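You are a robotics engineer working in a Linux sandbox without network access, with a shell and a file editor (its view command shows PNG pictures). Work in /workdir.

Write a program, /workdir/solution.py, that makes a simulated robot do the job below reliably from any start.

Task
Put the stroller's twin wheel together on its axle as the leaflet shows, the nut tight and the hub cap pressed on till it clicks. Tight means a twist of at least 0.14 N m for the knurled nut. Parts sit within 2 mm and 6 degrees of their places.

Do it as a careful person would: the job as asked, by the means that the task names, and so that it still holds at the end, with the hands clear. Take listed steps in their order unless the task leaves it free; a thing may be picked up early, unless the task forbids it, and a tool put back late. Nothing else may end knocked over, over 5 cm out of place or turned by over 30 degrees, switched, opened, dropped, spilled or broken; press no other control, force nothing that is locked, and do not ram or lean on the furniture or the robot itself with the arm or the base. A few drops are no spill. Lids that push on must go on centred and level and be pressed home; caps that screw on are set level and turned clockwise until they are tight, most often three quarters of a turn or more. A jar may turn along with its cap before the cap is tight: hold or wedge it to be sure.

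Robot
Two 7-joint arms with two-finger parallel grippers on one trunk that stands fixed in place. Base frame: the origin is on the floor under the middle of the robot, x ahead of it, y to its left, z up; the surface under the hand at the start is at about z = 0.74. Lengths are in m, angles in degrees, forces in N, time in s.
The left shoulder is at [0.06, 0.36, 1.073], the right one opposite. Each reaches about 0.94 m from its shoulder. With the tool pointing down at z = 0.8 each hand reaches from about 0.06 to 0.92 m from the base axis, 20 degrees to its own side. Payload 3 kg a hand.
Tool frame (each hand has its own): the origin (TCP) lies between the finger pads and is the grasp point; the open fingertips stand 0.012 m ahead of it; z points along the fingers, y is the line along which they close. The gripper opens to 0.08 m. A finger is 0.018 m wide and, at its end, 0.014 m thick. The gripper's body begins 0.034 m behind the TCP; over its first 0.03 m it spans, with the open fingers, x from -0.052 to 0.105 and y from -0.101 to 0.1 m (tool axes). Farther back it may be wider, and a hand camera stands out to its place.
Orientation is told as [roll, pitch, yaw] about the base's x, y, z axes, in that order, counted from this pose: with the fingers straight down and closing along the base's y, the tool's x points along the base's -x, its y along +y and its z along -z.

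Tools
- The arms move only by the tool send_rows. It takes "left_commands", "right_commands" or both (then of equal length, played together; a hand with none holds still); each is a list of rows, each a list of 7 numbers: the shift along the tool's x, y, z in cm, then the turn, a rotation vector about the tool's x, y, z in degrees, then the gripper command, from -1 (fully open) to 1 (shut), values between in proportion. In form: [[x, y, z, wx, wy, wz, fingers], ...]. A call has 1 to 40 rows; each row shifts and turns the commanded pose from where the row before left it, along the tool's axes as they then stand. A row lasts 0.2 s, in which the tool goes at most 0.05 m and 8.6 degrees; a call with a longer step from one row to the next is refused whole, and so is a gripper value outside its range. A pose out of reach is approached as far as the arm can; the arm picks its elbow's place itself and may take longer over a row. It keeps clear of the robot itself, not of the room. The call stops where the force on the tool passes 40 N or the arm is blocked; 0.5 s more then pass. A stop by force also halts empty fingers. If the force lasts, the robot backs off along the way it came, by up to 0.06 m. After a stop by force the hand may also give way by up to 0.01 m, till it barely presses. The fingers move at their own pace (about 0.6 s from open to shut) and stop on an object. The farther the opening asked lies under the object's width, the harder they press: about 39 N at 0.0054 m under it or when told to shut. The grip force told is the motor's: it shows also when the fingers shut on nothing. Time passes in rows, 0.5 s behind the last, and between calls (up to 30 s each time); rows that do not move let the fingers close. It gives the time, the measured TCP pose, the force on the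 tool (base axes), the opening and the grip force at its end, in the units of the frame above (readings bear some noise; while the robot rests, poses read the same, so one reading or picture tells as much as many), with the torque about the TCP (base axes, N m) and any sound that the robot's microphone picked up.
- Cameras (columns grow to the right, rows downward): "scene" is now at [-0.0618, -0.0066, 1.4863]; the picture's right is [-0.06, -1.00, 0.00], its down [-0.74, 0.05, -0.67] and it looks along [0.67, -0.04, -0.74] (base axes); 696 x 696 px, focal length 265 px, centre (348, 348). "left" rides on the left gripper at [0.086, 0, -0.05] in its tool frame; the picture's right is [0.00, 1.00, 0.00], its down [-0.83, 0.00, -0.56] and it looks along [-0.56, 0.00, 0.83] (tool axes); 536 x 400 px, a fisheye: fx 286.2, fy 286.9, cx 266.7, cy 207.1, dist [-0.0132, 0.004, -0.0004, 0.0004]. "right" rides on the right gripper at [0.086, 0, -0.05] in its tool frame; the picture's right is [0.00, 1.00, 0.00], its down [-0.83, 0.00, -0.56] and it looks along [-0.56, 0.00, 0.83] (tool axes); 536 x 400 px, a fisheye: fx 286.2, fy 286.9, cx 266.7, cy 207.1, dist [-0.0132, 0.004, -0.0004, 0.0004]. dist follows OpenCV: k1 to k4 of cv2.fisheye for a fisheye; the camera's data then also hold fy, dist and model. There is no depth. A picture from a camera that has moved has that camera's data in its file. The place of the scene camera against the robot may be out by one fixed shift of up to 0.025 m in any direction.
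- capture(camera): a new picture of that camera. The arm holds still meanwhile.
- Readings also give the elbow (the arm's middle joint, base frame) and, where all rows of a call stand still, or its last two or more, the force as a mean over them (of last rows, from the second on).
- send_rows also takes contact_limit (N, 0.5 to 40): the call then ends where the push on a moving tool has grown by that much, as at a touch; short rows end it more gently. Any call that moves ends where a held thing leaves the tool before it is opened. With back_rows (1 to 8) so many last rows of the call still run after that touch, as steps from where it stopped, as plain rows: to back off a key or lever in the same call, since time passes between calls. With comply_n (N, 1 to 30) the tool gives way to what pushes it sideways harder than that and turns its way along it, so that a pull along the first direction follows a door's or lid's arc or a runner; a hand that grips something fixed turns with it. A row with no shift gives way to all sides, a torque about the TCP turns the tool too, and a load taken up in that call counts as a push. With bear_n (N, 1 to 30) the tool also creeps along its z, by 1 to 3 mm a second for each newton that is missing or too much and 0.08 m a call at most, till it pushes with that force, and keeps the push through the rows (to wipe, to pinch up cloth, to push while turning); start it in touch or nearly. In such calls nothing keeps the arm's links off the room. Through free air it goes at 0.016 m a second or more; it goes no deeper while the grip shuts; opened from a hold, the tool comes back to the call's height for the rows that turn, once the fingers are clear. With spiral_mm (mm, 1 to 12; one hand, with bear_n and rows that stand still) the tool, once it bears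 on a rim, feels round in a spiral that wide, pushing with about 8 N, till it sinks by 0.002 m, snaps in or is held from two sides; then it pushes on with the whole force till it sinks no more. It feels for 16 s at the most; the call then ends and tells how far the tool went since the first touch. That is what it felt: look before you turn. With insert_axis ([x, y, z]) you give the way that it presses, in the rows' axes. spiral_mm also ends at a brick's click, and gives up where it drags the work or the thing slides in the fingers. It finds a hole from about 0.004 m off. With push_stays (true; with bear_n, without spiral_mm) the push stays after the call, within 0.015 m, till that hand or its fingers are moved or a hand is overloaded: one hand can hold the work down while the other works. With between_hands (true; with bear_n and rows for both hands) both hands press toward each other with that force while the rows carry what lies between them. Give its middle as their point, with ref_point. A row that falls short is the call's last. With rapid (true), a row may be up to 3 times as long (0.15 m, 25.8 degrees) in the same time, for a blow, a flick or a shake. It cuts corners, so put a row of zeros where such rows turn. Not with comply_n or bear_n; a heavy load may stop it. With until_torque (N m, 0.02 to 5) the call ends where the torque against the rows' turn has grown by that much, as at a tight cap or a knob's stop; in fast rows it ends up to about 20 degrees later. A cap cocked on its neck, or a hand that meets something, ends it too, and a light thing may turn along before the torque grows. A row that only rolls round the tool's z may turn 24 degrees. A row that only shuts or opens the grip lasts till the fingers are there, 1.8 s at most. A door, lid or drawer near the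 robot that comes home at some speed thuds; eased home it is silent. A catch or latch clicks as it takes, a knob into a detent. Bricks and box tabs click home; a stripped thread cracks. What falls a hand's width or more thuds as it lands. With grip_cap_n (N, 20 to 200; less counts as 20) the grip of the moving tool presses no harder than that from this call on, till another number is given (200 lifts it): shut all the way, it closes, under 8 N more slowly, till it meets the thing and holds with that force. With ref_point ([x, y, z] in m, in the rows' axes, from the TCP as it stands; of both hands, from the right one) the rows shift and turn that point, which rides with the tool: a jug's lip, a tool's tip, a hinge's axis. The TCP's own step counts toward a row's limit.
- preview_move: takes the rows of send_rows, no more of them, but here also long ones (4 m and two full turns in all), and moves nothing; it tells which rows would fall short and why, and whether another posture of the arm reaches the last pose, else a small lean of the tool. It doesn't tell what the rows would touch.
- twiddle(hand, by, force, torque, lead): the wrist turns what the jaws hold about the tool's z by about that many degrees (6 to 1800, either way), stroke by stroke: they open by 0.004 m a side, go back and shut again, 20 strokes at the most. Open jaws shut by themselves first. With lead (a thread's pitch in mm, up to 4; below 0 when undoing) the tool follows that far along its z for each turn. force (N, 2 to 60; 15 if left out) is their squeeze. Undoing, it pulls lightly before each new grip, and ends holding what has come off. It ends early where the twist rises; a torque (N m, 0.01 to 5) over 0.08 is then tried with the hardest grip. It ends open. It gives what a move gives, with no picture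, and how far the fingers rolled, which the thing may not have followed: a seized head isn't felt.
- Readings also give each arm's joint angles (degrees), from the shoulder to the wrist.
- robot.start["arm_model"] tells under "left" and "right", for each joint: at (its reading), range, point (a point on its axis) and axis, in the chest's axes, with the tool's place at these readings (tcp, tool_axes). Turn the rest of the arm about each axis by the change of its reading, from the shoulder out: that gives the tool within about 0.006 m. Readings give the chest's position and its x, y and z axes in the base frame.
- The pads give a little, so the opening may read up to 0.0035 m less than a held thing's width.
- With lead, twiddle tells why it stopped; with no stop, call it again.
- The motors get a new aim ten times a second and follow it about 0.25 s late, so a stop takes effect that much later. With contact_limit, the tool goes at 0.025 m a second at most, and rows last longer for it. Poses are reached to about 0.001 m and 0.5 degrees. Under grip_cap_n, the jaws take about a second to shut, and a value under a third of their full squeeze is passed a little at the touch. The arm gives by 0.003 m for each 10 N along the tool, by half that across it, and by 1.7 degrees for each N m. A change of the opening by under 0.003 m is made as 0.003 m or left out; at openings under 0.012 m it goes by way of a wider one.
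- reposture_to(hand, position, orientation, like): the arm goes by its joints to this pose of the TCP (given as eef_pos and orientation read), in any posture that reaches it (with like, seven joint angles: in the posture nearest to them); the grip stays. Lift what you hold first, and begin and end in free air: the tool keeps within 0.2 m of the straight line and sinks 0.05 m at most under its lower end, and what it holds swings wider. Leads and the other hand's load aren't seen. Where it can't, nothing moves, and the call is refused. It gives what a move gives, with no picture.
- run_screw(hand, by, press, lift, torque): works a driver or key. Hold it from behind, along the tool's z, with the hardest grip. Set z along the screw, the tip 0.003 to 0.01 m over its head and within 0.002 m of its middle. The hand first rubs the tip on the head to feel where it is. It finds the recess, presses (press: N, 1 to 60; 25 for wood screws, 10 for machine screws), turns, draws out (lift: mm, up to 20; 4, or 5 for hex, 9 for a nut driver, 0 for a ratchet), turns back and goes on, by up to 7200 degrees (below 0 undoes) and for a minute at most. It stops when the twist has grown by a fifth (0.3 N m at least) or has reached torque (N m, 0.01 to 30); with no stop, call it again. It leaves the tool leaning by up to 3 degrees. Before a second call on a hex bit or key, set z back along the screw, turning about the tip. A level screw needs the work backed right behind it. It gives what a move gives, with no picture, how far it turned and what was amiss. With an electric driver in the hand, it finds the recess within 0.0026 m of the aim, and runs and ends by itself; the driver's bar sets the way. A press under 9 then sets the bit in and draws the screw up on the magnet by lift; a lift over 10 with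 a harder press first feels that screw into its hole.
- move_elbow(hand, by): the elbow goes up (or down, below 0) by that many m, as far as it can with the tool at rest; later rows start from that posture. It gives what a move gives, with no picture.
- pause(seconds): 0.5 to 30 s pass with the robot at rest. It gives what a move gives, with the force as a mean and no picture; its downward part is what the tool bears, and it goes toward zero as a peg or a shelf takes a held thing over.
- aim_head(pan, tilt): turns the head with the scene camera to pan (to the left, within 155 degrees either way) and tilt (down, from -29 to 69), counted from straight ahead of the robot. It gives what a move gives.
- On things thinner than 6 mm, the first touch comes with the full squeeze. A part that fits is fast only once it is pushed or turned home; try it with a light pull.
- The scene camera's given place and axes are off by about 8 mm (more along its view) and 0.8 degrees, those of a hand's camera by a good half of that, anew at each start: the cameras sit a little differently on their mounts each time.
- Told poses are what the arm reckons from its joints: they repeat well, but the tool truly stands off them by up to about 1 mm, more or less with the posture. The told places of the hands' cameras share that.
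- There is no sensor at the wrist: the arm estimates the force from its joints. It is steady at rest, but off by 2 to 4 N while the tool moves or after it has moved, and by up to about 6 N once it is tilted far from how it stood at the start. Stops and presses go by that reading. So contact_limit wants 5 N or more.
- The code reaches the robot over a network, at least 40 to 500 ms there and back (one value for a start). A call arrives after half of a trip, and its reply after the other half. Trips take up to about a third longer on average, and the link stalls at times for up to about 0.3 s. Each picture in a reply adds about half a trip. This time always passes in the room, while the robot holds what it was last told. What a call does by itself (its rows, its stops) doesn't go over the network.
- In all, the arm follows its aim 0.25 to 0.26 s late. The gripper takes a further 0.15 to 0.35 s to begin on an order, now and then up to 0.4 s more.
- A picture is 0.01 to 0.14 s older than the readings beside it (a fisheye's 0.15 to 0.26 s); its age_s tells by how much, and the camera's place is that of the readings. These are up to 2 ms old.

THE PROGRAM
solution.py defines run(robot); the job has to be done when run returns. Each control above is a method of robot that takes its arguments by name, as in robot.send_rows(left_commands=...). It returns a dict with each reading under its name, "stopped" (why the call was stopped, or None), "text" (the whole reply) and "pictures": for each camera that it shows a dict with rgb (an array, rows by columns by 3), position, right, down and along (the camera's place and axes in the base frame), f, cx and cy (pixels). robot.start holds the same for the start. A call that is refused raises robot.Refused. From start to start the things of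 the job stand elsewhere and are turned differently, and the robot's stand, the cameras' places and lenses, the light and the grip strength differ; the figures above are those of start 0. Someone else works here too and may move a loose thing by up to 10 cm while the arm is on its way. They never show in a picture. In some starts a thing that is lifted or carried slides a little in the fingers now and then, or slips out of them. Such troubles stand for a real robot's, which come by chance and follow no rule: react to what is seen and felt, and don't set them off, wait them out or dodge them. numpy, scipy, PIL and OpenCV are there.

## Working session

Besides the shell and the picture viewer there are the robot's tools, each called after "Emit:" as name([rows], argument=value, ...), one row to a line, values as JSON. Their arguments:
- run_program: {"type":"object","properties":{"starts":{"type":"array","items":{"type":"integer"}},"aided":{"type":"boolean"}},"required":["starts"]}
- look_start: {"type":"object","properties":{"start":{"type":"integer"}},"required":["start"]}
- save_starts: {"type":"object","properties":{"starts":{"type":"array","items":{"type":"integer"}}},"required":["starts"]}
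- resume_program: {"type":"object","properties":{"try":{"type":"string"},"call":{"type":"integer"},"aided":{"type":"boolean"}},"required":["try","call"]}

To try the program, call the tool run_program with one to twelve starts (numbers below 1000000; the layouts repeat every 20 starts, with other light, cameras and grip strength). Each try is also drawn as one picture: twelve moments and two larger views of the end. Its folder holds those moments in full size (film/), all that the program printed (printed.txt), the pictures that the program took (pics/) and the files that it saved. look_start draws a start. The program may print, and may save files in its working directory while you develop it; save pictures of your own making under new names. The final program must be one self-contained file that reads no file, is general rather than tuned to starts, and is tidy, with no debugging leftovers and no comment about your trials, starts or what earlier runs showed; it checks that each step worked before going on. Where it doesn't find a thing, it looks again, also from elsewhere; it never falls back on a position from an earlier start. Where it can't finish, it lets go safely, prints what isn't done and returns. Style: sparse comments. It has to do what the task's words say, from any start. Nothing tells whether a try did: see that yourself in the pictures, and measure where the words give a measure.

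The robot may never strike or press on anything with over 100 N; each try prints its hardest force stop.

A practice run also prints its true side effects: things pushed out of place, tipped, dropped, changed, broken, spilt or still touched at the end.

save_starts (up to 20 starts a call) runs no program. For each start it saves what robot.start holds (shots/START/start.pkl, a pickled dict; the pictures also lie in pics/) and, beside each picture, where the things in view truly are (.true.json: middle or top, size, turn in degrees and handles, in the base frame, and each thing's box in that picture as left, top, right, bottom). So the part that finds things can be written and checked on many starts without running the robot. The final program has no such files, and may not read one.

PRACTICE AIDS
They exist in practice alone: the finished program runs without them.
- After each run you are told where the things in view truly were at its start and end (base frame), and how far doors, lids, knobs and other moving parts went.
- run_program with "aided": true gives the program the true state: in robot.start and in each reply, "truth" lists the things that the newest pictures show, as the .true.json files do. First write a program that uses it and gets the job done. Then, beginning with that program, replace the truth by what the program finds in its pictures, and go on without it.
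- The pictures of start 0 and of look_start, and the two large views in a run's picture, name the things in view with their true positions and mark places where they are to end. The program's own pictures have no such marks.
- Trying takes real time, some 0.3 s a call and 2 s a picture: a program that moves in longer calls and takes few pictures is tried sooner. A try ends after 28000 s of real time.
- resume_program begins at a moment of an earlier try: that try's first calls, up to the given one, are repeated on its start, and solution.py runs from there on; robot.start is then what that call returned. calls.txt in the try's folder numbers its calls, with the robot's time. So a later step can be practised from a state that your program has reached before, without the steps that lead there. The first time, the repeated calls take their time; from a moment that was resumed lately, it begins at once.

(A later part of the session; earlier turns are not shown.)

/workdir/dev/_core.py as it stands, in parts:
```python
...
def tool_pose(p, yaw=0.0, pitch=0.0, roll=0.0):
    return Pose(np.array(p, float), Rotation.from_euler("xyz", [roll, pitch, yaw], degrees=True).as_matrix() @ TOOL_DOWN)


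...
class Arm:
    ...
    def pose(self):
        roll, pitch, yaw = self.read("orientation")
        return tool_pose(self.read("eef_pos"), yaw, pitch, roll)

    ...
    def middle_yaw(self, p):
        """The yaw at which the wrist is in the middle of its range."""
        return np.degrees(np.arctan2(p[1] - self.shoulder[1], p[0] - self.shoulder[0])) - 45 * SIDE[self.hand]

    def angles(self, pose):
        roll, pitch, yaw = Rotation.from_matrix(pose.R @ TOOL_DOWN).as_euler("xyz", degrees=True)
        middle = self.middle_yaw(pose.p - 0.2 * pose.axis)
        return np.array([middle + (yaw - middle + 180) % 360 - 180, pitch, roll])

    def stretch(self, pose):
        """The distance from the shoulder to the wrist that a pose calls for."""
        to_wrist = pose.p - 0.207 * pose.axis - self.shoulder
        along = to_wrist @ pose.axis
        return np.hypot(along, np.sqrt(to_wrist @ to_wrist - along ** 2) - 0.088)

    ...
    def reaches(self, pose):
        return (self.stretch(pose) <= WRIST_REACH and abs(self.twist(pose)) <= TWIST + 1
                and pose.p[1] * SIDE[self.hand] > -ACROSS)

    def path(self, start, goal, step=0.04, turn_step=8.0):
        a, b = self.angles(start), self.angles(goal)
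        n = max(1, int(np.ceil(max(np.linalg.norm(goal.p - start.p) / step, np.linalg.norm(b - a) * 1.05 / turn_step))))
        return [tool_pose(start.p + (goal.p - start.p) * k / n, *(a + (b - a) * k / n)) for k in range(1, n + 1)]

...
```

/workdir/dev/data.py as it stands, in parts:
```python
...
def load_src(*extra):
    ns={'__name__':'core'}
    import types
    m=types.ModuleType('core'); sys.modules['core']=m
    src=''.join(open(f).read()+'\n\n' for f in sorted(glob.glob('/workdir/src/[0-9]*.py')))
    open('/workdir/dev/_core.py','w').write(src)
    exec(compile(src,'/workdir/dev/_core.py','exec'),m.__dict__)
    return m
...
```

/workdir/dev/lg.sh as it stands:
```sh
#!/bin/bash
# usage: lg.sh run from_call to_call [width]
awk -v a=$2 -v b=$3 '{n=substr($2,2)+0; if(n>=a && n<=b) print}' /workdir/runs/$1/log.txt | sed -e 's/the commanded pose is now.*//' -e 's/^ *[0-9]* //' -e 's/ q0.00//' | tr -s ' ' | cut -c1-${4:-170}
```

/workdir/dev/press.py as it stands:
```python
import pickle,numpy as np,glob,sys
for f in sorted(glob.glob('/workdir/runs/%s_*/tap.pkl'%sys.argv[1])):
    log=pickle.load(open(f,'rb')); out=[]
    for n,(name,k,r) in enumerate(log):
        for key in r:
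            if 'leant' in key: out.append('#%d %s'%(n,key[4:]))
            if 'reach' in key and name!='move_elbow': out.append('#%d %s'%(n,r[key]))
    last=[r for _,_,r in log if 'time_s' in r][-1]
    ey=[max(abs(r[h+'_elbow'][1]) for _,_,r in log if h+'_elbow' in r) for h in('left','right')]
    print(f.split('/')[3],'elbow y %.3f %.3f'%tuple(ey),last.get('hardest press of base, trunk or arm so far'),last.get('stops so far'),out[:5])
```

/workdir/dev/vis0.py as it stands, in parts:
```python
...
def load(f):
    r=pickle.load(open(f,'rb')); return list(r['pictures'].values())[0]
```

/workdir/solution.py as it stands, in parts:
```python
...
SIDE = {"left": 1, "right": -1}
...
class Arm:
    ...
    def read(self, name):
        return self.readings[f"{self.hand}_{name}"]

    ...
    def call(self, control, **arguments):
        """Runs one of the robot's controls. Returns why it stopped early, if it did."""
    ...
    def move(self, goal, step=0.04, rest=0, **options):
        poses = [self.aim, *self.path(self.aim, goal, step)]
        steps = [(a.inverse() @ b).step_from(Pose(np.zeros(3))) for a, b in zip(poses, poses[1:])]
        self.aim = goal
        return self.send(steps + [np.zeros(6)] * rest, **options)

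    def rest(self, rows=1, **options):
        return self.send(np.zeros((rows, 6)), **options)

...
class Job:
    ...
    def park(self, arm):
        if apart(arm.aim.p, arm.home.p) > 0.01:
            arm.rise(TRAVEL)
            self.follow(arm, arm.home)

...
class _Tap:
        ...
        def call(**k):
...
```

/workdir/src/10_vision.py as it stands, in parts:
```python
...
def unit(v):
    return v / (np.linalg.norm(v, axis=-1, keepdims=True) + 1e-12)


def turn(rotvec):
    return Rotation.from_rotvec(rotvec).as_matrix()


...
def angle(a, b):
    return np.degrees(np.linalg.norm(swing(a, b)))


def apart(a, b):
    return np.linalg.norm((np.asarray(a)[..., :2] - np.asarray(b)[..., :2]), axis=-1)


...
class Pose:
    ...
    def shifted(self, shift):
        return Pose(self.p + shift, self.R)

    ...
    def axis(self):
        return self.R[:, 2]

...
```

```bash
cd /workdir/dev && python3 press.py 019; ./lg.sh 019_start30 315 350 220 | grep -v "dz "; python3 - <<'E'
import pickle,numpy as np
log=pickle.load(open('/workdir/runs/019_start30/tap.pkl','rb'))
for n in range(322,346):
    name,k,r=log[n]
    if name!='capture': print(n,name,list(k)[:1],len(k.get('left_commands',[])),r['left_eef_pos'],r['left_orientation'],r['left_joint angles'],r['left_elbow'])
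E
```

```text
019_start15 elbow y 0.388 0.383 None 1, the hardest at 40 N []
019_start2 elbow y 0.375 0.381 None None []
019_start22 elbow y 0.393 0.384 None None []
019_start27 elbow y 0.394 0.380 None None []
019_start29 elbow y 0.389 0.385 None None []
019_start3 elbow y 0.369 0.370 None None []
019_start30 elbow y 0.450 0.374 245 N 3 ['#335 left forearm leant on something, up to 263 N', '#336 left forearm leant on something, up to 63 N', '#338 left forearm leant on something, up to 23 N', '#339 left forearm leant on something, up to 14 N', '#340 left forearm leant on something, up to 15 N']
019_start32 elbow y 0.382 0.398 None None []
019_start33 elbow y 0.383 0.392 None None []
019_start36 elbow y 0.380 0.417 None None []
019_start43 elbow y 0.376 0.368 None None []
019_start63 elbow y 0.369 0.374 None None []
#316 p64 pregrasp [-0.59 1.04 -0. ] share 0.43
#326 p64 took 0.0372 [brack 0.837,0.099,0.7859 t0 err -0.6,-1.2,19.9 T0]
#328 p64 elbow 0.054 [0.46 0.35 0.92]
#329 p64 to 0.054 [0.46 0.35 0.92]
#331 p64 laid [-1.9 -0.9 -0.2] [ 32. -20. 0.] [brack 0.466,0.353,0.7558 t0 err -371.8,253.1,-10.2 T0]
#335 p64 !! stopped in row 6 (left hand): the arm was blocked (forearm on something outside); 
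#336 p64 !! stopped in row 2 (left hand): the arm was blocked (forearm on something outside); 
#336 p64 elbow 0.085 [0.46 0.35 0.9 ]
#337 p64 to 0.058 [0.46 0.35 0.9 ]
#338 p64 !! stopped in row 5 (left hand): the arm was blocked (forearm on something outside); 
#338 p64 SETBACK the left hand was stopped on its way (stopped in row 5 (left hand): the arm was blocked (forearm on something outside); 
#339 p64 !! ['the left forearm leant on something, up to 14 N']
#339 p64 elbow 0.089 [0.49 0.38 0.92]
#340 p64 !! ['the left forearm leant on something, up to 15 N']
#340 p64 to 0.065 [0.49 0.38 0.92]
#341 p64 elbow -0.066 [ 0.52 -0.07 0.92]
#342 p64 to -0.047 [ 0.52 -0.07 0.92]
#347 p66 axle left moved [-0.13 -0.38] share 0.97 [0.97 0.97]
322 send_rows ['left_commands'] 2 [0.8355, 0.1014, 0.8043] [0.1, -19.9, -57.6] [12.5, 64.0, 6.8, 62.0, 11.3, 39.9, -50.7] [0.3701, 0.2809, 1.1379]
323 send_rows ['left_commands'] 15 [0.8358, 0.1013, 0.7874] [0.1, -19.8, -57.6] [12.6, 66.3, 6.9, 60.4, 11.1, 39.2, -50.9] [0.3721, 0.2799, 1.1251]
324 send_rows ['left_commands'] 1 [0.8358, 0.1014, 0.7873] [0.1, -19.8, -57.6] [12.6, 66.3, 6.9, 60.4, 11.2, 39.2, -50.9] [0.3721, 0.2799, 1.1251]
325 send_rows ['left_commands'] 2 [0.8357, 0.1013, 0.7873] [0.0, -19.9, -57.6] [12.5, 66.3, 7.0, 60.4, 11.2, 39.2, -50.9] [0.3721, 0.2799, 1.1251]
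326 send_rows ['left_commands'] 5 [0.8357, 0.1015, 0.8072] [0.0, -19.8, -57.6] [12.4, 63.8, 7.0, 62.0, 11.1, 40.1, -50.5] [0.3701, 0.2808, 1.1389]
327 send_rows ['left_commands'] 6 [0.8354, 0.1011, 0.9197] [0.0, -19.8, -57.6] [13.2, 52.7, 5.1, 65.0, 12.1, 48.1, -48.8] [0.351, 0.284, 1.1989]
328 send_rows ['left_commands'] 15 [0.4643, 0.3526, 0.92] [-0.1, -20.2, 32.2] [35.7, -14.1, -39.6, 160.5, -57.8, 21.6, 80.7] [0.078, 0.4121, 1.3948]
329 move_elbow ['hand'] 0 [0.4645, 0.3525, 0.92] [-0.1, -20.2, 32.2] [35.7, -14.1, -39.6, 160.5, -57.8, 21.6, 80.6] [0.078, 0.4121, 1.3948]
330 send_rows ['left_commands'] 27 [0.4642, 0.3527, 0.7872] [0.2, -19.7, 32.0] [58.9, 36.8, -62.2, 152.5, -66.8, -21.4, 107.0] [0.2359, 0.2091, 1.3031]
331 send_rows ['left_commands'] 17 [0.4634, 0.3514, 0.7771] [-0.1, -20.1, 32.4] [55.6, 35.0, -56.1, 155.7, -49.6, -20.4, 91.4] [0.2398, 0.218, 1.3059]
332 send_rows ['left_commands'] 2 [0.4634, 0.3513, 0.7771] [-0.1, -20.1, 32.4] [55.6, 35.0, -56.1, 155.7, -49.6, -20.4, 91.4] [0.2398, 0.218, 1.3059]
333 send_rows ['left_commands'] 2 [0.4634, 0.3513, 0.7771] [-0.1, -20.1, 32.4] [55.6, 35.0, -56.1, 155.7, -49.6, -20.4, 91.4] [0.2398, 0.218, 1.3059]
334 send_rows ['left_commands'] 6 [0.4633, 0.3516, 0.8066] [-0.1, -20.1, 32.4] [57.9, 25.5, -60.1, 157.7, -52.3, -13.2, 89.1] [0.2129, 0.2511, 1.3401]
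335 send_rows ['left_commands'] 6 [0.4611, 0.3502, 0.8951] [2.4, -20.4, 30.3] [65.7, -16.7, -69.6, 158.3, -72.7, 27.5, 91.4] [0.104, 0.4501, 1.3839]
336 send_rows ['left_commands'] 2 [0.4601, 0.349, 0.8976] [2.9, -20.5, 29.8] [61.2, -15.4, -64.7, 158.7, -70.6, 26.7, 89.9] [0.101, 0.44, 1.3871]
337 move_elbow ['hand'] 0 [0.46, 0.3486, 0.8975] [2.9, -20.5, 29.8] [49.2, -11.3, -52.4, 159.4, -65.7, 22.4, 87.1] [0.101, 0.4122, 1.3929]
338 send_rows ['left_commands'] 5 [0.4852, 0.3763, 0.913] [1.1, -6.5, 8.7] [63.0, -15.1, -69.5, 153.7, -33.2, 29.2, 31.0] [0.1039, 0.4438, 1.3861]
339 send_rows ['left_commands'] 1 [0.4854, 0.3761, 0.9199] [1.3, -6.5, 8.5] [61.3, -16.7, -67.6, 153.4, -34.3, 31.0, 31.7] [0.0978, 0.4499, 1.3849]
340 move_elbow ['hand'] 0 [0.4851, 0.3772, 0.9195] [1.1, -6.5, 8.7] [53.4, -13.1, -59.1, 154.1, -27.1, 28.9, 26.5] [0.099, 0.4259, 1.3902]
341 send_rows ['left_commands'] 12 [0.5201, -0.0721, 0.9198] [-0.2, 0.0, -47.0] [72.8, 28.3, -32.4, 107.8, 19.8, 49.4, -16.5] [0.1649, 0.1711, 1.3178]
342 move_elbow ['hand'] 0 [0.5204, -0.0718, 0.92] [-0.1, 0.0, -47.0] [65.2, 26.4, -24.0, 108.2, 14.1, 48.4, -12.9] [0.178, 0.185, 1.3232]
343 send_rows ['left_commands'] 2 [0.5203, -0.0717, 0.9198] [-0.2, 0.0, -46.9] [65.2, 26.4, -24.0, 108.2, 14.2, 48.4, -13.0] [0.178, 0.185, 1.3232]
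345 send_rows ['left_commands'] 3 [0.448, -0.1116, 0.9201] [-0.2, 0.0, -46.9] [71.4, 22.8, -22.0, 113.1, 11.8, 46.1, -4.3] [0.151, 0.1868, 1.335]
```

```bash
cd /workdir/dev && cat > kin.py <<'E'
import pickle,glob,sys,numpy as np
from scipy.spatial.transform import Rotation as Ro
from data import load_src
C=load_src(); np.set_printoptions(suppress=True,precision=3,linewidth=200)
log0=pickle.load(open('/workdir/runs/019_start30/tap.pkl','rb')); AM=log0[0][2]['arm_model']; CH=np.array([0,0,1.073])
def rot(a,t):
    K=np.array([[0,-a[2],a[1]],[a[2],0,-a[0]],[-a[1],a[0],0]]); return np.eye(3)+np.sin(t)*K+(1-np.cos(t))*K@K
def fk(h,q):
    m=AM[h]; R=np.eye(3); t=np.zeros(3); P=[];A=[]
    for p,a,d in zip(np.array(m['point']),np.array(m['axis']),np.radians(q-np.array(m['at']))):
        a=a/np.linalg.norm(a); P.append(R@p+t+CH); A.append(R@a); r=rot(a,d); t=t+R@(p-r@p); R=R@r
    return R@np.array(m['tcp'])+t+CH, R@np.array(m['tool_axes']).T, np.array(P), np.array(A)
def ik(h,q,pose,W=np.ones(7),null=None):
    for _ in range(12):
        p,R,P,A=fk(h,q); e=np.r_[pose.p-p,Ro.from_matrix(pose.R@R.T).as_rotvec()]
        J=np.r_[np.cross(A,p-P).T,A.T]; Ji=(W[:,None]*J.T)@np.linalg.inv(J*W@J.T+1e-4*np.eye(6))
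        dq=Ji@e
        if null: dq+=(np.eye(7)-Ji@J)@null(q)
        q=q+np.degrees(dq)
        if np.abs(e).max()<2e-4: break
    return q
def pose_of(r,h):
    ro,pi,ya=r[h+'_orientation']; return C.tool_pose(r[h+'_eef_pos'],ya,pi,ro)
def sim(h,q,pose,rows,**k):
    E=[]
    for row in rows:
        row=np.array(row); pose=pose@C.Pose(row[:3]/100,C.turn(np.radians(row[3:6]))); q=ik(h,q,pose,**k); E.append(fk(h,q)[2][3])
    return q,np.array(E)
if __name__=='__main__':
    prev=None
    for n,(name,k,r) in enumerate(log0):
        if name=='capture': continue
        if name=='send_rows' and 'left_commands' in k and not r['stopped'] and (n<60 or 320<n<345) and len(k['left_commands'])>3:
            q,E=sim('left',np.array(prev['left_joint angles']),pose_of(prev,'left'),k['left_commands'])
            print(n,np.round(q),np.round(r['left_joint angles']),E[-1],r['left_elbow'])
        prev=r
E
python3 kin.py
```

```text
3 [ 10. -11. -12. 145.  -3.  45. -90.] [ 10. -11. -12. 145.  -3.  45. -91.] [0.081 0.374 1.399] [0.082, 0.3737, 1.3991]
14 [  6. -16.   8. 151.   3.  45.  12.] [  6. -16.   8. 150.   3.  45.  12.] [0.051 0.349 1.399] [0.0519, 0.349, 1.3991]
17 [  2.  19.   5. 107.  -2.  54.   9.] [  3.  19.   5. 107.  -2.  54.   9.] [0.239 0.345 1.346] [0.2388, 0.344, 1.3459]
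20 [18. 27. 11. 96. -6. 58. 30.] [18. 27. 10. 95. -6. 59. 30.] [0.26  0.281 1.319] [0.2599, 0.2802, 1.318]
23 [ 31.  28.  12. 104.  -7.  49.  59.] [ 32.  28.  11. 104.  -7.  49.  59.] [0.238 0.233 1.316] [0.2372, 0.2319, 1.3159]
26 [ 17.  26.  19. 101. -10.  55.  -2.] [ 17.  26.  19. 101. -10.  55.  -2.] [0.252 0.273 1.322] [0.251, 0.273, 1.323]
29 [ 30.  27.  22. 101. -12.  55.  15.] [ 30.  26.  22. 101. -12.  55.  16.] [0.226 0.228 1.321] [0.2248, 0.2281, 1.3221]
32 [ 19.  29.  25. 104. -16.  50. -25.] [ 19.  30.  25. 104. -16.  50. -26.] [0.257 0.255 1.311] [0.2571, 0.2551, 1.311]
36 [ 25.  23.  18. 101.  -8.  58. -75.] [ 25.  23.  19. 101.  -9.  58. -75.] [0.224 0.253 1.334] [0.2247, 0.2539, 1.3341]
39 [  20.   29.   24.  104.  -15.   50. -115.] [  21.   29.   23.  103.  -14.   50. -116.] [0.255 0.253 1.312] [0.2539, 0.2499, 1.3119]
42 [ -6. -11.   3. 146.   1.  46. -93.] [ -6. -11.   3. 146.   1.  45. -94.] [0.082 0.357 1.399] [0.0822, 0.3579, 1.3991]
323 [ 13.  66.   7.  61.  11.  39. -51.] [ 13.  66.   7.  60.  11.  39. -51.] [0.372 0.28  1.125] [0.3721, 0.2799, 1.1251]
326 [ 12.  64.   7.  62.  11.  40. -51.] [ 12.  64.   7.  62.  11.  40. -50.] [0.37  0.281 1.139] [0.3701, 0.2808, 1.1389]
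327 [ 12.  53.   7.  65.  11.  48. -48.] [ 13.  53.   5.  65.  12.  48. -49.] [0.352 0.287 1.199] [0.351, 0.284, 1.1989]
328 [ 38. -15. -42. 160. -57.  23.  81.] [ 36. -14. -40. 160. -58.  22.  81.] [0.077 0.416 1.394] [0.078, 0.4121, 1.3948]
330 [  25.   22.  -30.  143. -115.   -1.  145.] [ 59.  37. -62. 152. -67. -21. 107.] [0.243 0.319 1.341] [0.2359, 0.2091, 1.3031]
334 [ 58.  26. -60. 158. -53. -13.  90.] [ 58.  26. -60. 158. -52. -13.  89.] [0.212 0.251 1.341] [0.2129, 0.2511, 1.3401]
341 [ 75.  29. -35. 108.  22.  50. -17.] [ 73.  28. -32. 108.  20.  49. -16.] [0.16  0.166 1.316] [0.1649, 0.1711, 1.3178]
```

```bash
cd /workdir/dev && cat > mc.py <<'E'
from kin import *
class R: pass
arm=C.Arm(R(),'left',dict(log0[0][2])); SH=arm.shoulder
def bend(pose):
    w=pose.p-0.207*pose.axis-SH
    d=np.linalg.norm(w); 
    out=C.unit(w*[1,1,0])
    # forearm direction in the upright posture, by iteration on the wrist offset
    f=C.unit(out-C.UP)
    for _ in range(3):
        side=C.unit(f-(f@pose.axis)*pose.axis); c=w-0.088*side
        d=min(np.linalg.norm(c),0.719); out=C.unit(c*[1,1,0])
        slope=np.arccos((d*d+0.3928**2-0.3266**2)/(2*d*0.3928))+np.radians(12.1)-np.arcsin(c[2]/np.linalg.norm(c))
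        f=np.cos(slope)*out-np.sin(slope)*C.UP
    return C.angle(f,pose.axis)
def simple(pose):
    w=pose.p-0.207*pose.axis-SH; out=C.unit(w*[1,1,0]); 
    slope=np.radians(np.interp(arm.stretch(pose),[0.2,0.65,0.72],[62,36,12]))-np.arcsin(w[2]/np.linalg.norm(w))
    return np.degrees(np.arctan2(pose.axis@out,-pose.axis[2])), 90-np.degrees(slope)
def canon(q,pose):
    for _ in range(6): q=ik('left',q,pose,null=lambda q:np.radians(-q*[0,0,0.3,0,0,0,0]))
    return ik('left',q,pose)
def rand(rng,B,rho):
    while 1:
        u=rng.random(); lean=0 if u<.5 else rng.uniform(-24,24) if u<.88 else rng.uniform(30,56)
        p=np.array([rng.uniform(.38,.88),rng.uniform(-.18,.39),.92]); t=C.tool_pose(p,arm.middle_yaw(p)+rng.uniform(-150,150),lean); lo=t.shifted(-.155*C.UP)
        if all(arm.reaches(x) and bend(x)>B and (x.p-.207*x.axis)[1]<.40 for x in(t,lo)) and C.apart(p,SH)>rho: return t,lo
if __name__=='__main__':
    B,rho,thr=map(float,sys.argv[1:4]); rng=np.random.default_rng(0)
    pose=arm.pose; q=np.array(log0[0][2]['left_joint angles']); out=[]; n=0
    for i in range(int(sys.argv[4])):
        t,lo=rand(rng,B,rho); m=0; jm=99
        for g in ([arm.home] if i%4==0 else [])+[t,lo,t]:
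            for x in arm.path(pose,g,0.03):
                q=ik('left',q,x); e=fk('left',q)[2][3][1]; jm=min(jm,q[5])
                if e>m: m=e; w=(x.p,arm.angles(x),q.copy())
            pose=g
            if g is not lo and abs(q[2])>thr: q=canon(q,pose); n+=1
        out.append((m,jm,w))
        if jm<0: q=canon(ik('left',np.array(AM['left']['at']),arm.home),arm.home); pose=arm.home
    out.sort(key=lambda o:-o[0]); a=np.array([o[0] for o in out])
    print(sys.argv[1:4],'resets',n,'pct',np.percentile(a,[50,90,99,100]),'>.42:',(a>.42).sum(),'j6<10:',sum(o[1]<10 for o in out))
    for o in out[:3]: print('   %.3f j6 %.0f'%o[:2],o[2][0],np.round(o[2][1]),np.round(o[2][2]))
E
export OMP_NUM_THREADS=1
python3 - <<'E'
from mc import *
rng=np.random.default_rng(1); q=np.array(AM['left']['at']); pose=arm.pose
for i in range(10):
    t,lo=rand(rng,10,0.3)
    for g in (t,lo):
        for x in arm.path(pose,g,0.03): q=ik('left',q,x)
        pose=g
    q=canon(q,pose); print(lo.p,np.round(arm.angles(lo)),np.round(q),round(bend(lo)),np.round(simple(lo)))
print(bend(C.tool_pose([.464,.352,.92],32,-20)),bend(C.tool_pose([.464,.352,.78],32,-20)))
E
(for a in "0 0.3 999" "25 0.3 999" "25 0.3 15"; do python3 mc.py $a 300; done > /tmp/m1 & for a in "25 0.45 999" "25 0.45 15" "20 0.3 15"; do python3 mc.py $a 300; done > /tmp/m2; wait); cat /tmp/m1 /tmp/m2
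```

```text
[0.452 0.361 0.765] [-101.   22.    0.] [  2.  20.  -3. 149. -71.  22. -33.] 22 [ 0. 18.]
[0.757 0.127 0.765] [-115.    0.    0.] [ 14.  57.   6.  76.  -7.  47. -92.] 47 [ 0. 48.]
[ 0.607 -0.104  0.765] [-114.   -9.    0.] [ 32.  53.   8.  85.   4.  40. -81.] 41 [ 2. 44.]
[0.511 0.248 0.765] [-125.    0.    0.] [  13.   25.    1.  142.   -2.   14. -110.] 14 [ 0. 27.]
[0.692 0.263 0.765] [-20.   0.   0.] [ 17.  43.  -8. 105.  11.  33. -18.] 33 [ 0. 40.]
[ 0.676 -0.032  0.765] [25. 17. -0.] [32. 64. -4. 62. 19. 66. 45.] 65 [-10.  58.]
[0.476 0.277 0.765] [-149.   14.    0.] [  9.  23.  -5. 145. -79.   6. -66.] 10 [ 9. 20.]
[0.808 0.311 0.765] [64.  0.  0.] [ 8. 60. -6. 70.  6. 50. 65.] 50 [ 0. 53.]
[ 0.517 -0.176  0.765] [-51.   0.   0.] [43. 52.  8. 86. -9. 42.  4.] 42 [ 0. 44.]
[ 0.521 -0.057  0.765] [-45.  16.   0.] [40. 46.  3. 94. -4. 56. -1.] 56 [-16.  42.]
15.259760729677627 13.225017996373275
['0', '0.3', '999'] resets 0 pct [0.389 0.549 0.626 0.645] >.42: 116 j6<10: 18
   0.645 j6 93 [0.5  0.38 0.98] [-90.   0.   0.] [-54. 101. -58. -89.  77. 121. -61.]
   0.637 j6 83 [0.5  0.38 0.98] [-90.   0.   0.] [-52. 103. -55. -89.  74. 123. -62.]
   0.630 j6 97 [0.5  0.38 0.98] [-90.   0.   0.] [-51. 105. -54. -89.  72. 125. -62.]
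['25', '0.3', '999'] resets 0 pct [0.311 0.509 0.631 0.652] >.42: 60 j6<10: 0
   0.652 j6 67 [0.5  0.38 0.98] [-90.   0.   0.] [-97.  67. 103. 140. -65.  81. -46.]
   0.651 j6 62 [0.5  0.38 0.98] [-90.   0.   0.] [-97.  67. 103. 140. -65.  81. -47.]
   0.647 j6 63 [0.5  0.38 0.98] [-90.   0.   0.] [-97.  65. 103. 140. -64.  79. -47.]
['25', '0.3', '15'] resets 132 pct [0.326 0.398 0.491 0.573] >.42: 20 j6<10: 0
   0.573 j6 99 [0.561 0.337 0.92 ] [-113.   32.    0.] [-33. 112. -65. -88.  30. 121. -84.]
   0.521 j6 99 [0.5  0.38 0.98] [-90.   0.   0.] [-32. 120. -30. -91.  42. 140. -72.]
   0.494 j6 99 [0.5  0.38 0.98] [-90.   0.   0.] [-27. 122. -24. -91.  35. 142. -75.]
['25', '0.45', '999'] resets 0 pct [0.274 0.417 0.521 0.547] >.42: 29 j6<10: 0
   0.547 j6 99 [0.5  0.38 0.98] [-90.   0.   0.] [-37. 117. -35. -90.  49. 137. -69.]
   0.538 j6 99 [0.555 0.382 0.967] [-90.   4.   0.] [-32. 115. -37. -81.  42. 132. -73.]
   0.532 j6 99 [0.5  0.38 0.98] [-90.   0.   0.] [-34. 119. -32. -91.  45. 139. -71.]
['25', '0.45', '15'] resets 126 pct [0.325 0.395 0.483 0.539] >.42: 14 j6<10: 1
   0.539 j6 99 [0.615 0.386 0.92 ] [-188.  -15.    0.] [ -27.  107.  -44.  -58.   50.  131. -172.]
   0.501 j6 30 [0.676 0.329 0.92 ] [-191.    0.    0.] [ -52.   41.   62.  109.  -44.   57. -161.]
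   0.491 j6 94 [0.5  0.38 0.98] [-90.   0.   0.] [-26. 122. -24. -91.  34. 142. -76.]
['20', '0.3', '15'] resets 129 pct [0.322 0.411 0.485 0.543] >.42: 24 j6<10: 0
   0.543 j6 99 [0.5  0.38 0.98] [-90.   0.   0.] [-36. 118. -34. -91.  47. 138. -70.]
   0.520 j6 99 [0.5  0.38 0.98] [-90.   0.   0.] [-32. 120. -29. -91.  41. 140. -72.]
   0.491 j6 94 [0.5  0.38 0.98] [-90.   0.   0.] [-26. 122. -24. -91.  34. 142. -76.]
```

```bash
cd /workdir/dev && cat > mc.py <<'E'
from kin import *
class R: pass
arm=C.Arm(R(),'left',dict(log0[0][2])); SH=arm.shoulder
def bend(pose):
    w=(pose.p-0.2*pose.axis-SH)*[1,1,0]
    return 115*(np.linalg.norm(w)-0.345)-np.degrees(np.arcsin(pose.axis@C.unit(w)))
def selfmotion(q,pose,s):
    p,R,P,A=fk('left',q); J=np.r_[np.cross(A,p-P).T,A.T]; n=np.linalg.svd(J)[2][-1]
    return [ik('left',q+k*s*n,pose) for k in(1,-1)]
def off(q,pose):
    return (fk('left',q)[2][3]-SH)@C.unit(np.cross(C.UP,pose.p-0.2*pose.axis-SH))
def lift(q,pose,slack=0.0045):
    seq=[q]
    for _ in range(60):
        n=max(selfmotion(seq[-1],pose,3),key=lambda x:fk('left',x)[2][3][2])
        if fk('left',n)[2][3][2]<=fk('left',seq[-1])[2][3][2]: break
        seq.append(n)
    top=fk('left',seq[-1])[2][3][2]
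    return next(x for x in seq if fk('left',x)[2][3][2]>=top-slack)
def rand(rng,B):
    while 1:
        u=rng.random(); lean=0 if u<.6 else rng.uniform(-24,24) if u<.92 else rng.uniform(30,56)
        p=np.array([rng.uniform(.38,.88),rng.uniform(-.18,.36),.92]); t=C.tool_pose(p,arm.middle_yaw(p)+rng.uniform(-150,150),lean); lo=t.shifted(-.155*C.UP)
        if all(arm.reaches(x) and (x.p-.207*x.axis)[1]<.37 for x in(t,lo)) and bend(lo)>B: return t,lo
def route(pose,goal,B):
    def trouble(r):
        ps=[p for a,b in zip([pose,*r],r) for p in arm.path(a,b,0.02)]
        return np.clip([arm.stretch(p)-.708 for p in ps],0,None).sum()
    return min([[p.shifted([x-p.p[0],0,0]) for p in(pose,goal) if p.p[0]>x]+[goal] for x in (1,.76,.68,.6,.52,.44)],key=trouble)
if __name__=='__main__':
    B,leg,slack=map(float,sys.argv[1:4]); rng=np.random.default_rng(0)
    pose=arm.pose; q=np.array(log0[0][2]['left_joint angles']); out=[]; n=0
    def fix():
        global q,n
        o=off(q,pose)
        if abs(o)>0.05 or (o>0.02 and fk('left',q)[2][3][1]>0.37): q=lift(q,pose,slack); n+=1
    def go(g):
        global q,pose,m,jm,w
        for x in arm.path(pose,g,0.03):
            q=ik('left',q,x); e=fk('left',q)[2][3][1]; jm=min(jm,q[5])
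            if e>m: m=e; w=(x.p,arm.angles(x),q.copy())
        pose=g
    for i in range(int(sys.argv[4])):
        t,lo=rand(rng,B); m=0; jm=99
        for g in ([arm.home] if i%4==0 else [])+[t]:
            for r in route(pose,g,B):
                for l in arm.path(pose,r,1,leg): fix(); go(l)
        fix(); go(lo); go(t)
        out.append((m,jm,w))
        if jm<0 or q[3]<0: q=ik('left',np.array(AM['left']['at']),arm.home); pose=arm.home
    out.sort(key=lambda o:-o[0]); a=np.array([o[0] for o in out])
    print(sys.argv[1:4],'resets',n,'pct',np.percentile(a,[50,90,99,100]),'>.42:',(a>.42).sum(),'>.44',(a>.44).sum(),'j6<5:',sum(o[1]<5 for o in out))
    for o in out[:3]: print('   %.3f j6 %.0f'%o[:2],o[2][0],np.round(o[2][1]),np.round(o[2][2]))
E
export OMP_NUM_THREADS=1
(for a in "-99 999 .0045" "15 999 .0045" "15 50 .0045"; do python3 mc.py $a 300; done > /tmp/m1 & for a in "15 50 0" "15 999 0" "15 30 .0045"; do python3 mc.py $a 300; done > /tmp/m2; wait); cat /tmp/m1 /tmp/m2
```

```text
['-99', '999', '.0045'] resets 109 pct [0.338 0.382 0.421 0.497] >.42: 4 >.44 2 j6<5: 11
   0.497 j6 35 [0.5  0.38 0.98] [-90.   0.   0.] [ 65. -27. -67. 144. -32.  52. -69.]
   0.447 j6 5 [0.417 0.346 0.92 ] [-25.   0.   0.] [ 42. -22. -44. 162. -26.  37.  -5.]
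   0.435 j6 4 [0.398 0.221 0.92 ] [20. -1.  0.] [ 61. -21. -43. 161. -25.  36.  60.]
['15', '999', '.0045'] resets 78 pct [0.326 0.38  0.419 0.452] >.42: 3 >.44 2 j6<5: 0
   0.452 j6 40 [0.5  0.38 0.98] [-90.   0.   0.] [ 55. -20. -57. 145. -22.  48. -76.]
   0.448 j6 25 [0.55  0.304 0.765] [-176.    0.    0.] [ -33.   34.   33.  133.  -46.   25. -136.]
   0.422 j6 24 [0.812 0.247 0.92 ] [-62. -20.   0.] [-23.  49.  38.  83. -15.  45. -51.]
['15', '50', '.0045'] resets 121 pct [0.325 0.382 0.413 0.455] >.42: 2 >.44 1 j6<5: 0
   0.455 j6 40 [0.5  0.38 0.98] [-90.   0.   0.] [ 55. -20. -58. 145. -23.  48. -76.]
   0.424 j6 22 [0.55  0.304 0.765] [-176.    0.    0.] [ -25.   31.   26.  134.  -38.   22. -142.]
   0.417 j6 24 [0.812 0.247 0.92 ] [-62. -20.   0.] [-21.  48.  36.  83. -12.  45. -52.]
['15', '50', '0'] resets 70 pct [0.326 0.379 0.4   0.406] >.42: 0 >.44 0 j6<5: 0
   0.406 j6 43 [0.5  0.38 0.98] [-90.   0.   0.] [ 34. -13. -37. 145. -11.  46. -84.]
   0.404 j6 38 [0.5  0.38 0.98] [-90.   0.   0.] [ 33. -13. -36. 145. -11.  46. -85.]
   0.404 j6 21 [0.5  0.38 0.98] [-90.   0.   0.] [ 33. -13. -35. 145. -11.  46. -85.]
['15', '999', '0'] resets 77 pct [0.326 0.384 0.406 0.445] >.42: 1 >.44 1 j6<5: 0
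   0.445 j6 29 [0.668 0.324 0.92 ] [-185.    0.    0.] [ -40.   29.   46.  113.  -28.   50. -163.]
   0.415 j6 24 [0.5  0.38 0.98] [-90.   0.   0.] [ 39. -14. -42. 145. -13.  46. -83.]
   0.411 j6 38 [0.5  0.38 0.98] [-90.   0.   0.] [ 37. -14. -40. 145. -12.  46. -83.]
['15', '30', '.0045'] resets 135 pct [0.327 0.379 0.405 0.433] >.42: 2 >.44 0 j6<5: 0
   0.433 j6 40 [0.5  0.38 0.98] [-90.   0.   0.] [ 48. -17. -50. 145. -18.  47. -79.]
   0.422 j6 22 [0.55  0.304 0.765] [-176.    0.    0.] [ -25.   31.   26.  134.  -38.   22. -142.]
   0.410 j6 40 [0.5  0.38 0.98] [-90.   0.   0.] [ 36. -14. -39. 145. -12.  46. -84.]
```

```bash
cd /workdir/dev && python3 - <<'E'
from mc import *
for p in ([.6,.13,.86],[.45,.12,.86],[.7,.05,.86],[.6,0,.86]):
    p=np.array(p); q=ik('left',np.array(AM['left']['at']),arm.home); pose=arm.home
    t=C.tool_pose(p,arm.middle_yaw(p)+140)
    for x in arm.path(pose,t): q=ik('left',q,x)
    q=lift(q,t,0); e0=fk('left',q)[2][3][1]
    for x in arm.path(t,C.tool_pose(p,arm.middle_yaw(p)-140)): q=ik('left',q,x)
    print(p,round(e0,3),fk('left',q)[2][3],np.round(q))
E
cd /workdir && cp solution.py /tmp/keep.py && python3 - <<'E'
src=open('/workdir/solution.py').read().split('# ======== practice logging')[0]
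src+='''
def run(robot):
    job = Job(robot)
    for arm in job.arms:
        arm.move(tool_pose([min(arm.aim.p[0], 0.46), arm.aim.p[1], 0.98]))
    for arm in job.arms[::-1]:
        s = SIDE[arm.hand]
        for p, yaw, pitch in (([0.55, -0.1, 0.92], 40, 0), ([0.5, 0.3, 0.92], -30, 0), ([0.7, 0.1, 0.92], -170, 0), ([0.6, 0.1, 0.92], 30, 20), ([0.8, 0.2, 0.92], -20, -16)):
            job.park(job.arms[job.arms[0] is arm])
            arm.move(tool_pose(np.array(p) * [1, s, 1], yaw * s, pitch))
            q = np.array(arm.read("joint angles")); t = arm.readings["time_s"]
            print(arm.hand, arm.read("eef_pos"), arm.read("orientation"), q, arm.read("elbow"))
            like = q.copy()
            wrist = arm.pose.p - 0.2 * arm.pose.axis - arm.shoulder
            like[[0, 2]] = -s * np.degrees(np.arctan2(wrist[1], wrist[0])), 0
            arm.call(robot.reposture_to, hand=arm.hand, position=arm.aim.p.tolist(), orientation=arm.angles(arm.aim)[::-1].tolist(), like=like.tolist())
            print("  ->", arm.read("eef_pos"), arm.read("orientation"), arm.read("joint angles"), arm.read("elbow"), "%.1f s" % (arm.readings["time_s"] - t), [l for l in arm.readings["text"].split("\\n") if not l.startswith(("left", "right", "chest", "head", "time"))])
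            arm.rest(2)
            print("  rest", arm.read("eef_pos"), arm.read("orientation"))
'''
open('/workdir/solution.py','w').write(src)
E
```

```text
[0.6  0.13 0.86] 0.279 [0.295 0.397 1.297] [ -24.   36.   49.  117.  -39.   44. -160.]
[0.45 0.12 0.86] 0.295 [0.182 0.32  1.373] [  -1.    9.   31.  146.  -11.   27. -177.]
[0.7  0.05 0.86] 0.242 [0.358 0.349 1.207] [ -10.   55.   48.   85.  -45.   60. -162.]
[0.6  0.   0.86] 0.227 [0.332 0.341 1.252] [  -9.   46.   49.  102.  -43.   53. -159.]
```

Emit:
run_program(starts=[3], aided=true)

```text
start 3: the program ran to its end; ended at 73 s after 34 calls; force stops 0; side effects: none; picture: runs/020_start3/film.png
truly, at the start (base frame, m): axle wheel middle [0.668, 0.035, 0.807], turned -90.0 degrees; brake ring middle [0.585, 0.17, 0.754], turned -171.0 degrees; nylon washer middle [0.623, 0.26, 0.759], turned -90.0 degrees; ball bearing middle [0.693, 0.295, 0.761], turned -90.0 degrees; spacer sleeve middle [0.874, 0.257, 0.746], turned -91.0 degrees; ball bearing middle [0.693, 0.355, 0.761], turned -90.0 degrees; nylon washer middle [0.623, 0.315, 0.759], turned -90.0 degrees; loose wheel middle [0.767, -0.177, 0.763], turned -122.0 degrees; nylon washer middle [0.623, 0.37, 0.759], turned -90.0 degrees; leg bracket middle [0.821, 0.135, 0.766], turned 108.0 degrees; knurled nut middle [0.552, -0.036, 0.753], turned 58.0 degrees; hub cap middle [0.706, -0.323, 0.765], turned 47.0 degrees; blue work board middle [0.708, 0.035, 0.749], turned -90.0 degrees
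truly, at the end (base frame, m): axle wheel middle [0.668, 0.035, 0.807], turned -90.0 degrees; brake ring middle [0.585, 0.17, 0.754], turned -171.0 degrees; nylon washer middle [0.623, 0.26, 0.759], turned -90.0 degrees; ball bearing middle [0.693, 0.295, 0.761], turned -90.0 degrees; spacer sleeve middle [0.874, 0.257, 0.746], turned -91.0 degrees; ball bearing middle [0.693, 0.355, 0.761], turned -90.0 degrees; nylon washer middle [0.623, 0.315, 0.759], turned -90.0 degrees; loose wheel middle [0.767, -0.177, 0.763], turned -122.0 degrees; nylon washer middle [0.623, 0.37, 0.759], turned -90.0 degrees; leg bracket middle [0.821, 0.135, 0.766], turned 108.0 degrees; knurled nut middle [0.552, -0.036, 0.753], turned 58.0 degrees; hub cap middle [0.706, -0.323, 0.765], turned 47.0 degrees; twin wheel leaflet middle [0.984, -0.027, 0.873], turned -91.0 degrees; blue work board middle [0.708, 0.035, 0.749], turned -90.0 degrees
6.4, -3.0, 1.4, 147.7, 0.1, 35.2, -22.2] [0.125, 0.3509, 1.3931] 1.0 s []
  rest [0.4996, 0.2999, 0.9201] [0.1, -0.1, -30.0]
left [0.6999, 0.0993, 0.9192] [-0.2, -0.3, -170.0] [   7.7   35.5   17.5   91.9  -12.3   54.8 -140.7] [0.3021, 0.302, 1.2841]
  -> [0.6999, 0.0998, 0.9202] [0.0, -0.2, -170.2] [15.9, 34.3, 7.4, 92.2, -5.0, 54.0, -145.2] [0.293, 0.2821, 1.2878] 1.2 s []
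  rest [0.6998, 0.0998, 0.92] [-0.1, -0.2, -170.2]
left [0.5997, 0.1009, 0.9194] [0.1, 20.0, 30.2] [ 40.5  27.4 -21.5 104.   27.3  66.5  35.7] [0.242, 0.2441, 1.3181]
  -> [0.6005, 0.1005, 0.9202] [-0.1, 20.1, 30.0] [27.1, 25.8, -6.3, 104.4, 20.4, 64.3, 39.8] [0.252, 0.2719, 1.3219] 1.4 s []
  rest [0.6004, 0.1004, 0.9201] [-0.2, 20.1, 30.0]
left [0.8003, 0.2, 0.9203] [0.2, -16.1, -20.2] [ 13.7  39.   -2.1  89.1   5.7  36.2 -12. ] [0.316, 0.3009, 1.2671]
  -> [0.8001, 0.2009, 0.9198] [0.2, -16.1, -19.9] [12.4, 38.9, -0.6, 89.3, 3.9, 35.9, -10.7] [0.317, 0.3039, 1.2671] 1.1 s []
  rest [0.8, 0.2004, 0.9197] [0.2, -16.1, -19.9]
right [0.5501, 0.0996, 0.9203] [0.1, -0.1, -40.1] [47.  30.7 -4.4 98.1  2.7 51.2 81.6] [0.2229, -0.1942, 1.3031]
  -> [0.5495, 0.1006, 0.9204] [0.2, -0.1, -39.9] [45.0, 30.7, -2.0, 98.1, 1.2, 51.1, 82.4] [0.226, -0.1979, 1.303] 1.0 s []
  rest [0.5499, 0.0999, 0.9204] [0.2, -0.1, -39.9]
right [0.4998, -0.3004, 0.9204] [0.0, -0.1, 30.1] [ 16.7  -3.   -9.  147.6  -0.7  35.2 -21.9] [0.1261, -0.3538, 1.3929]
  -> [0.5002, -0.3001, 0.9201] [-0.2, 0.0, 29.8] [16.7, -2.8, -9.0, 147.5, -1.0, 35.3, -21.3] [0.1268, -0.353, 1.3929] 1.3 s []
  rest [0.5002, -0.3001, 0.9201] [-0.2, 0.0, 29.8]
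right [0.6998, -0.1, 0.9203] [0.2, -0.2, 169.9] [  12.3   34.6   11.7   92.1   -8.2   54.3 -143. ] [0.2969, -0.291, 1.2869]
  -> [0.6999, -0.0995, 0.9199] [0.1, -0.1, 169.7] [17.7, 34.2, 5.3, 92.4, -3.7, 53.8, -145.4] [0.2909, -0.2781, 1.288] 1.1 s []
  rest [0.6999, -0.0997, 0.9198] [0.1, -0.1, 169.7]
right [0.5999, -0.0997, 0.9195] [-0.4, 20.1, -30.4] [ 42.1  27.8 -23.2 103.7  28.1  67.1  35.4] [0.2411, -0.2399, 1.317]
  -> [0.6004, -0.1001, 0.9202] [0.1, 20.2, -30.1] [27.0, 25.9, -6.2, 104.3, 20.4, 64.4, 40.0] [0.2531, -0.272, 1.3218] 1.4 s []
  rest [0.6002, -0.1001, 0.92] [0.1, 20.2, -30.1]
right [0.8003, -0.2002, 0.92] [-0.2, -15.9, 20.1] [ 13.8  39.1  -2.2  88.9   5.5  36.4 -11.7] [0.3159, -0.3, 1.2659]
  -> [0.8002, -0.2007, 0.9198] [-0.3, -15.9, 19.8] [12.1, 39.0, -0.2, 89.1, 3.4, 36.1, -10.2] [0.317, -0.3052, 1.2668] 1.1 s []
  rest [0.8001, -0.2002, 0.9199] [-0.2, -15.9, 19.8]
```

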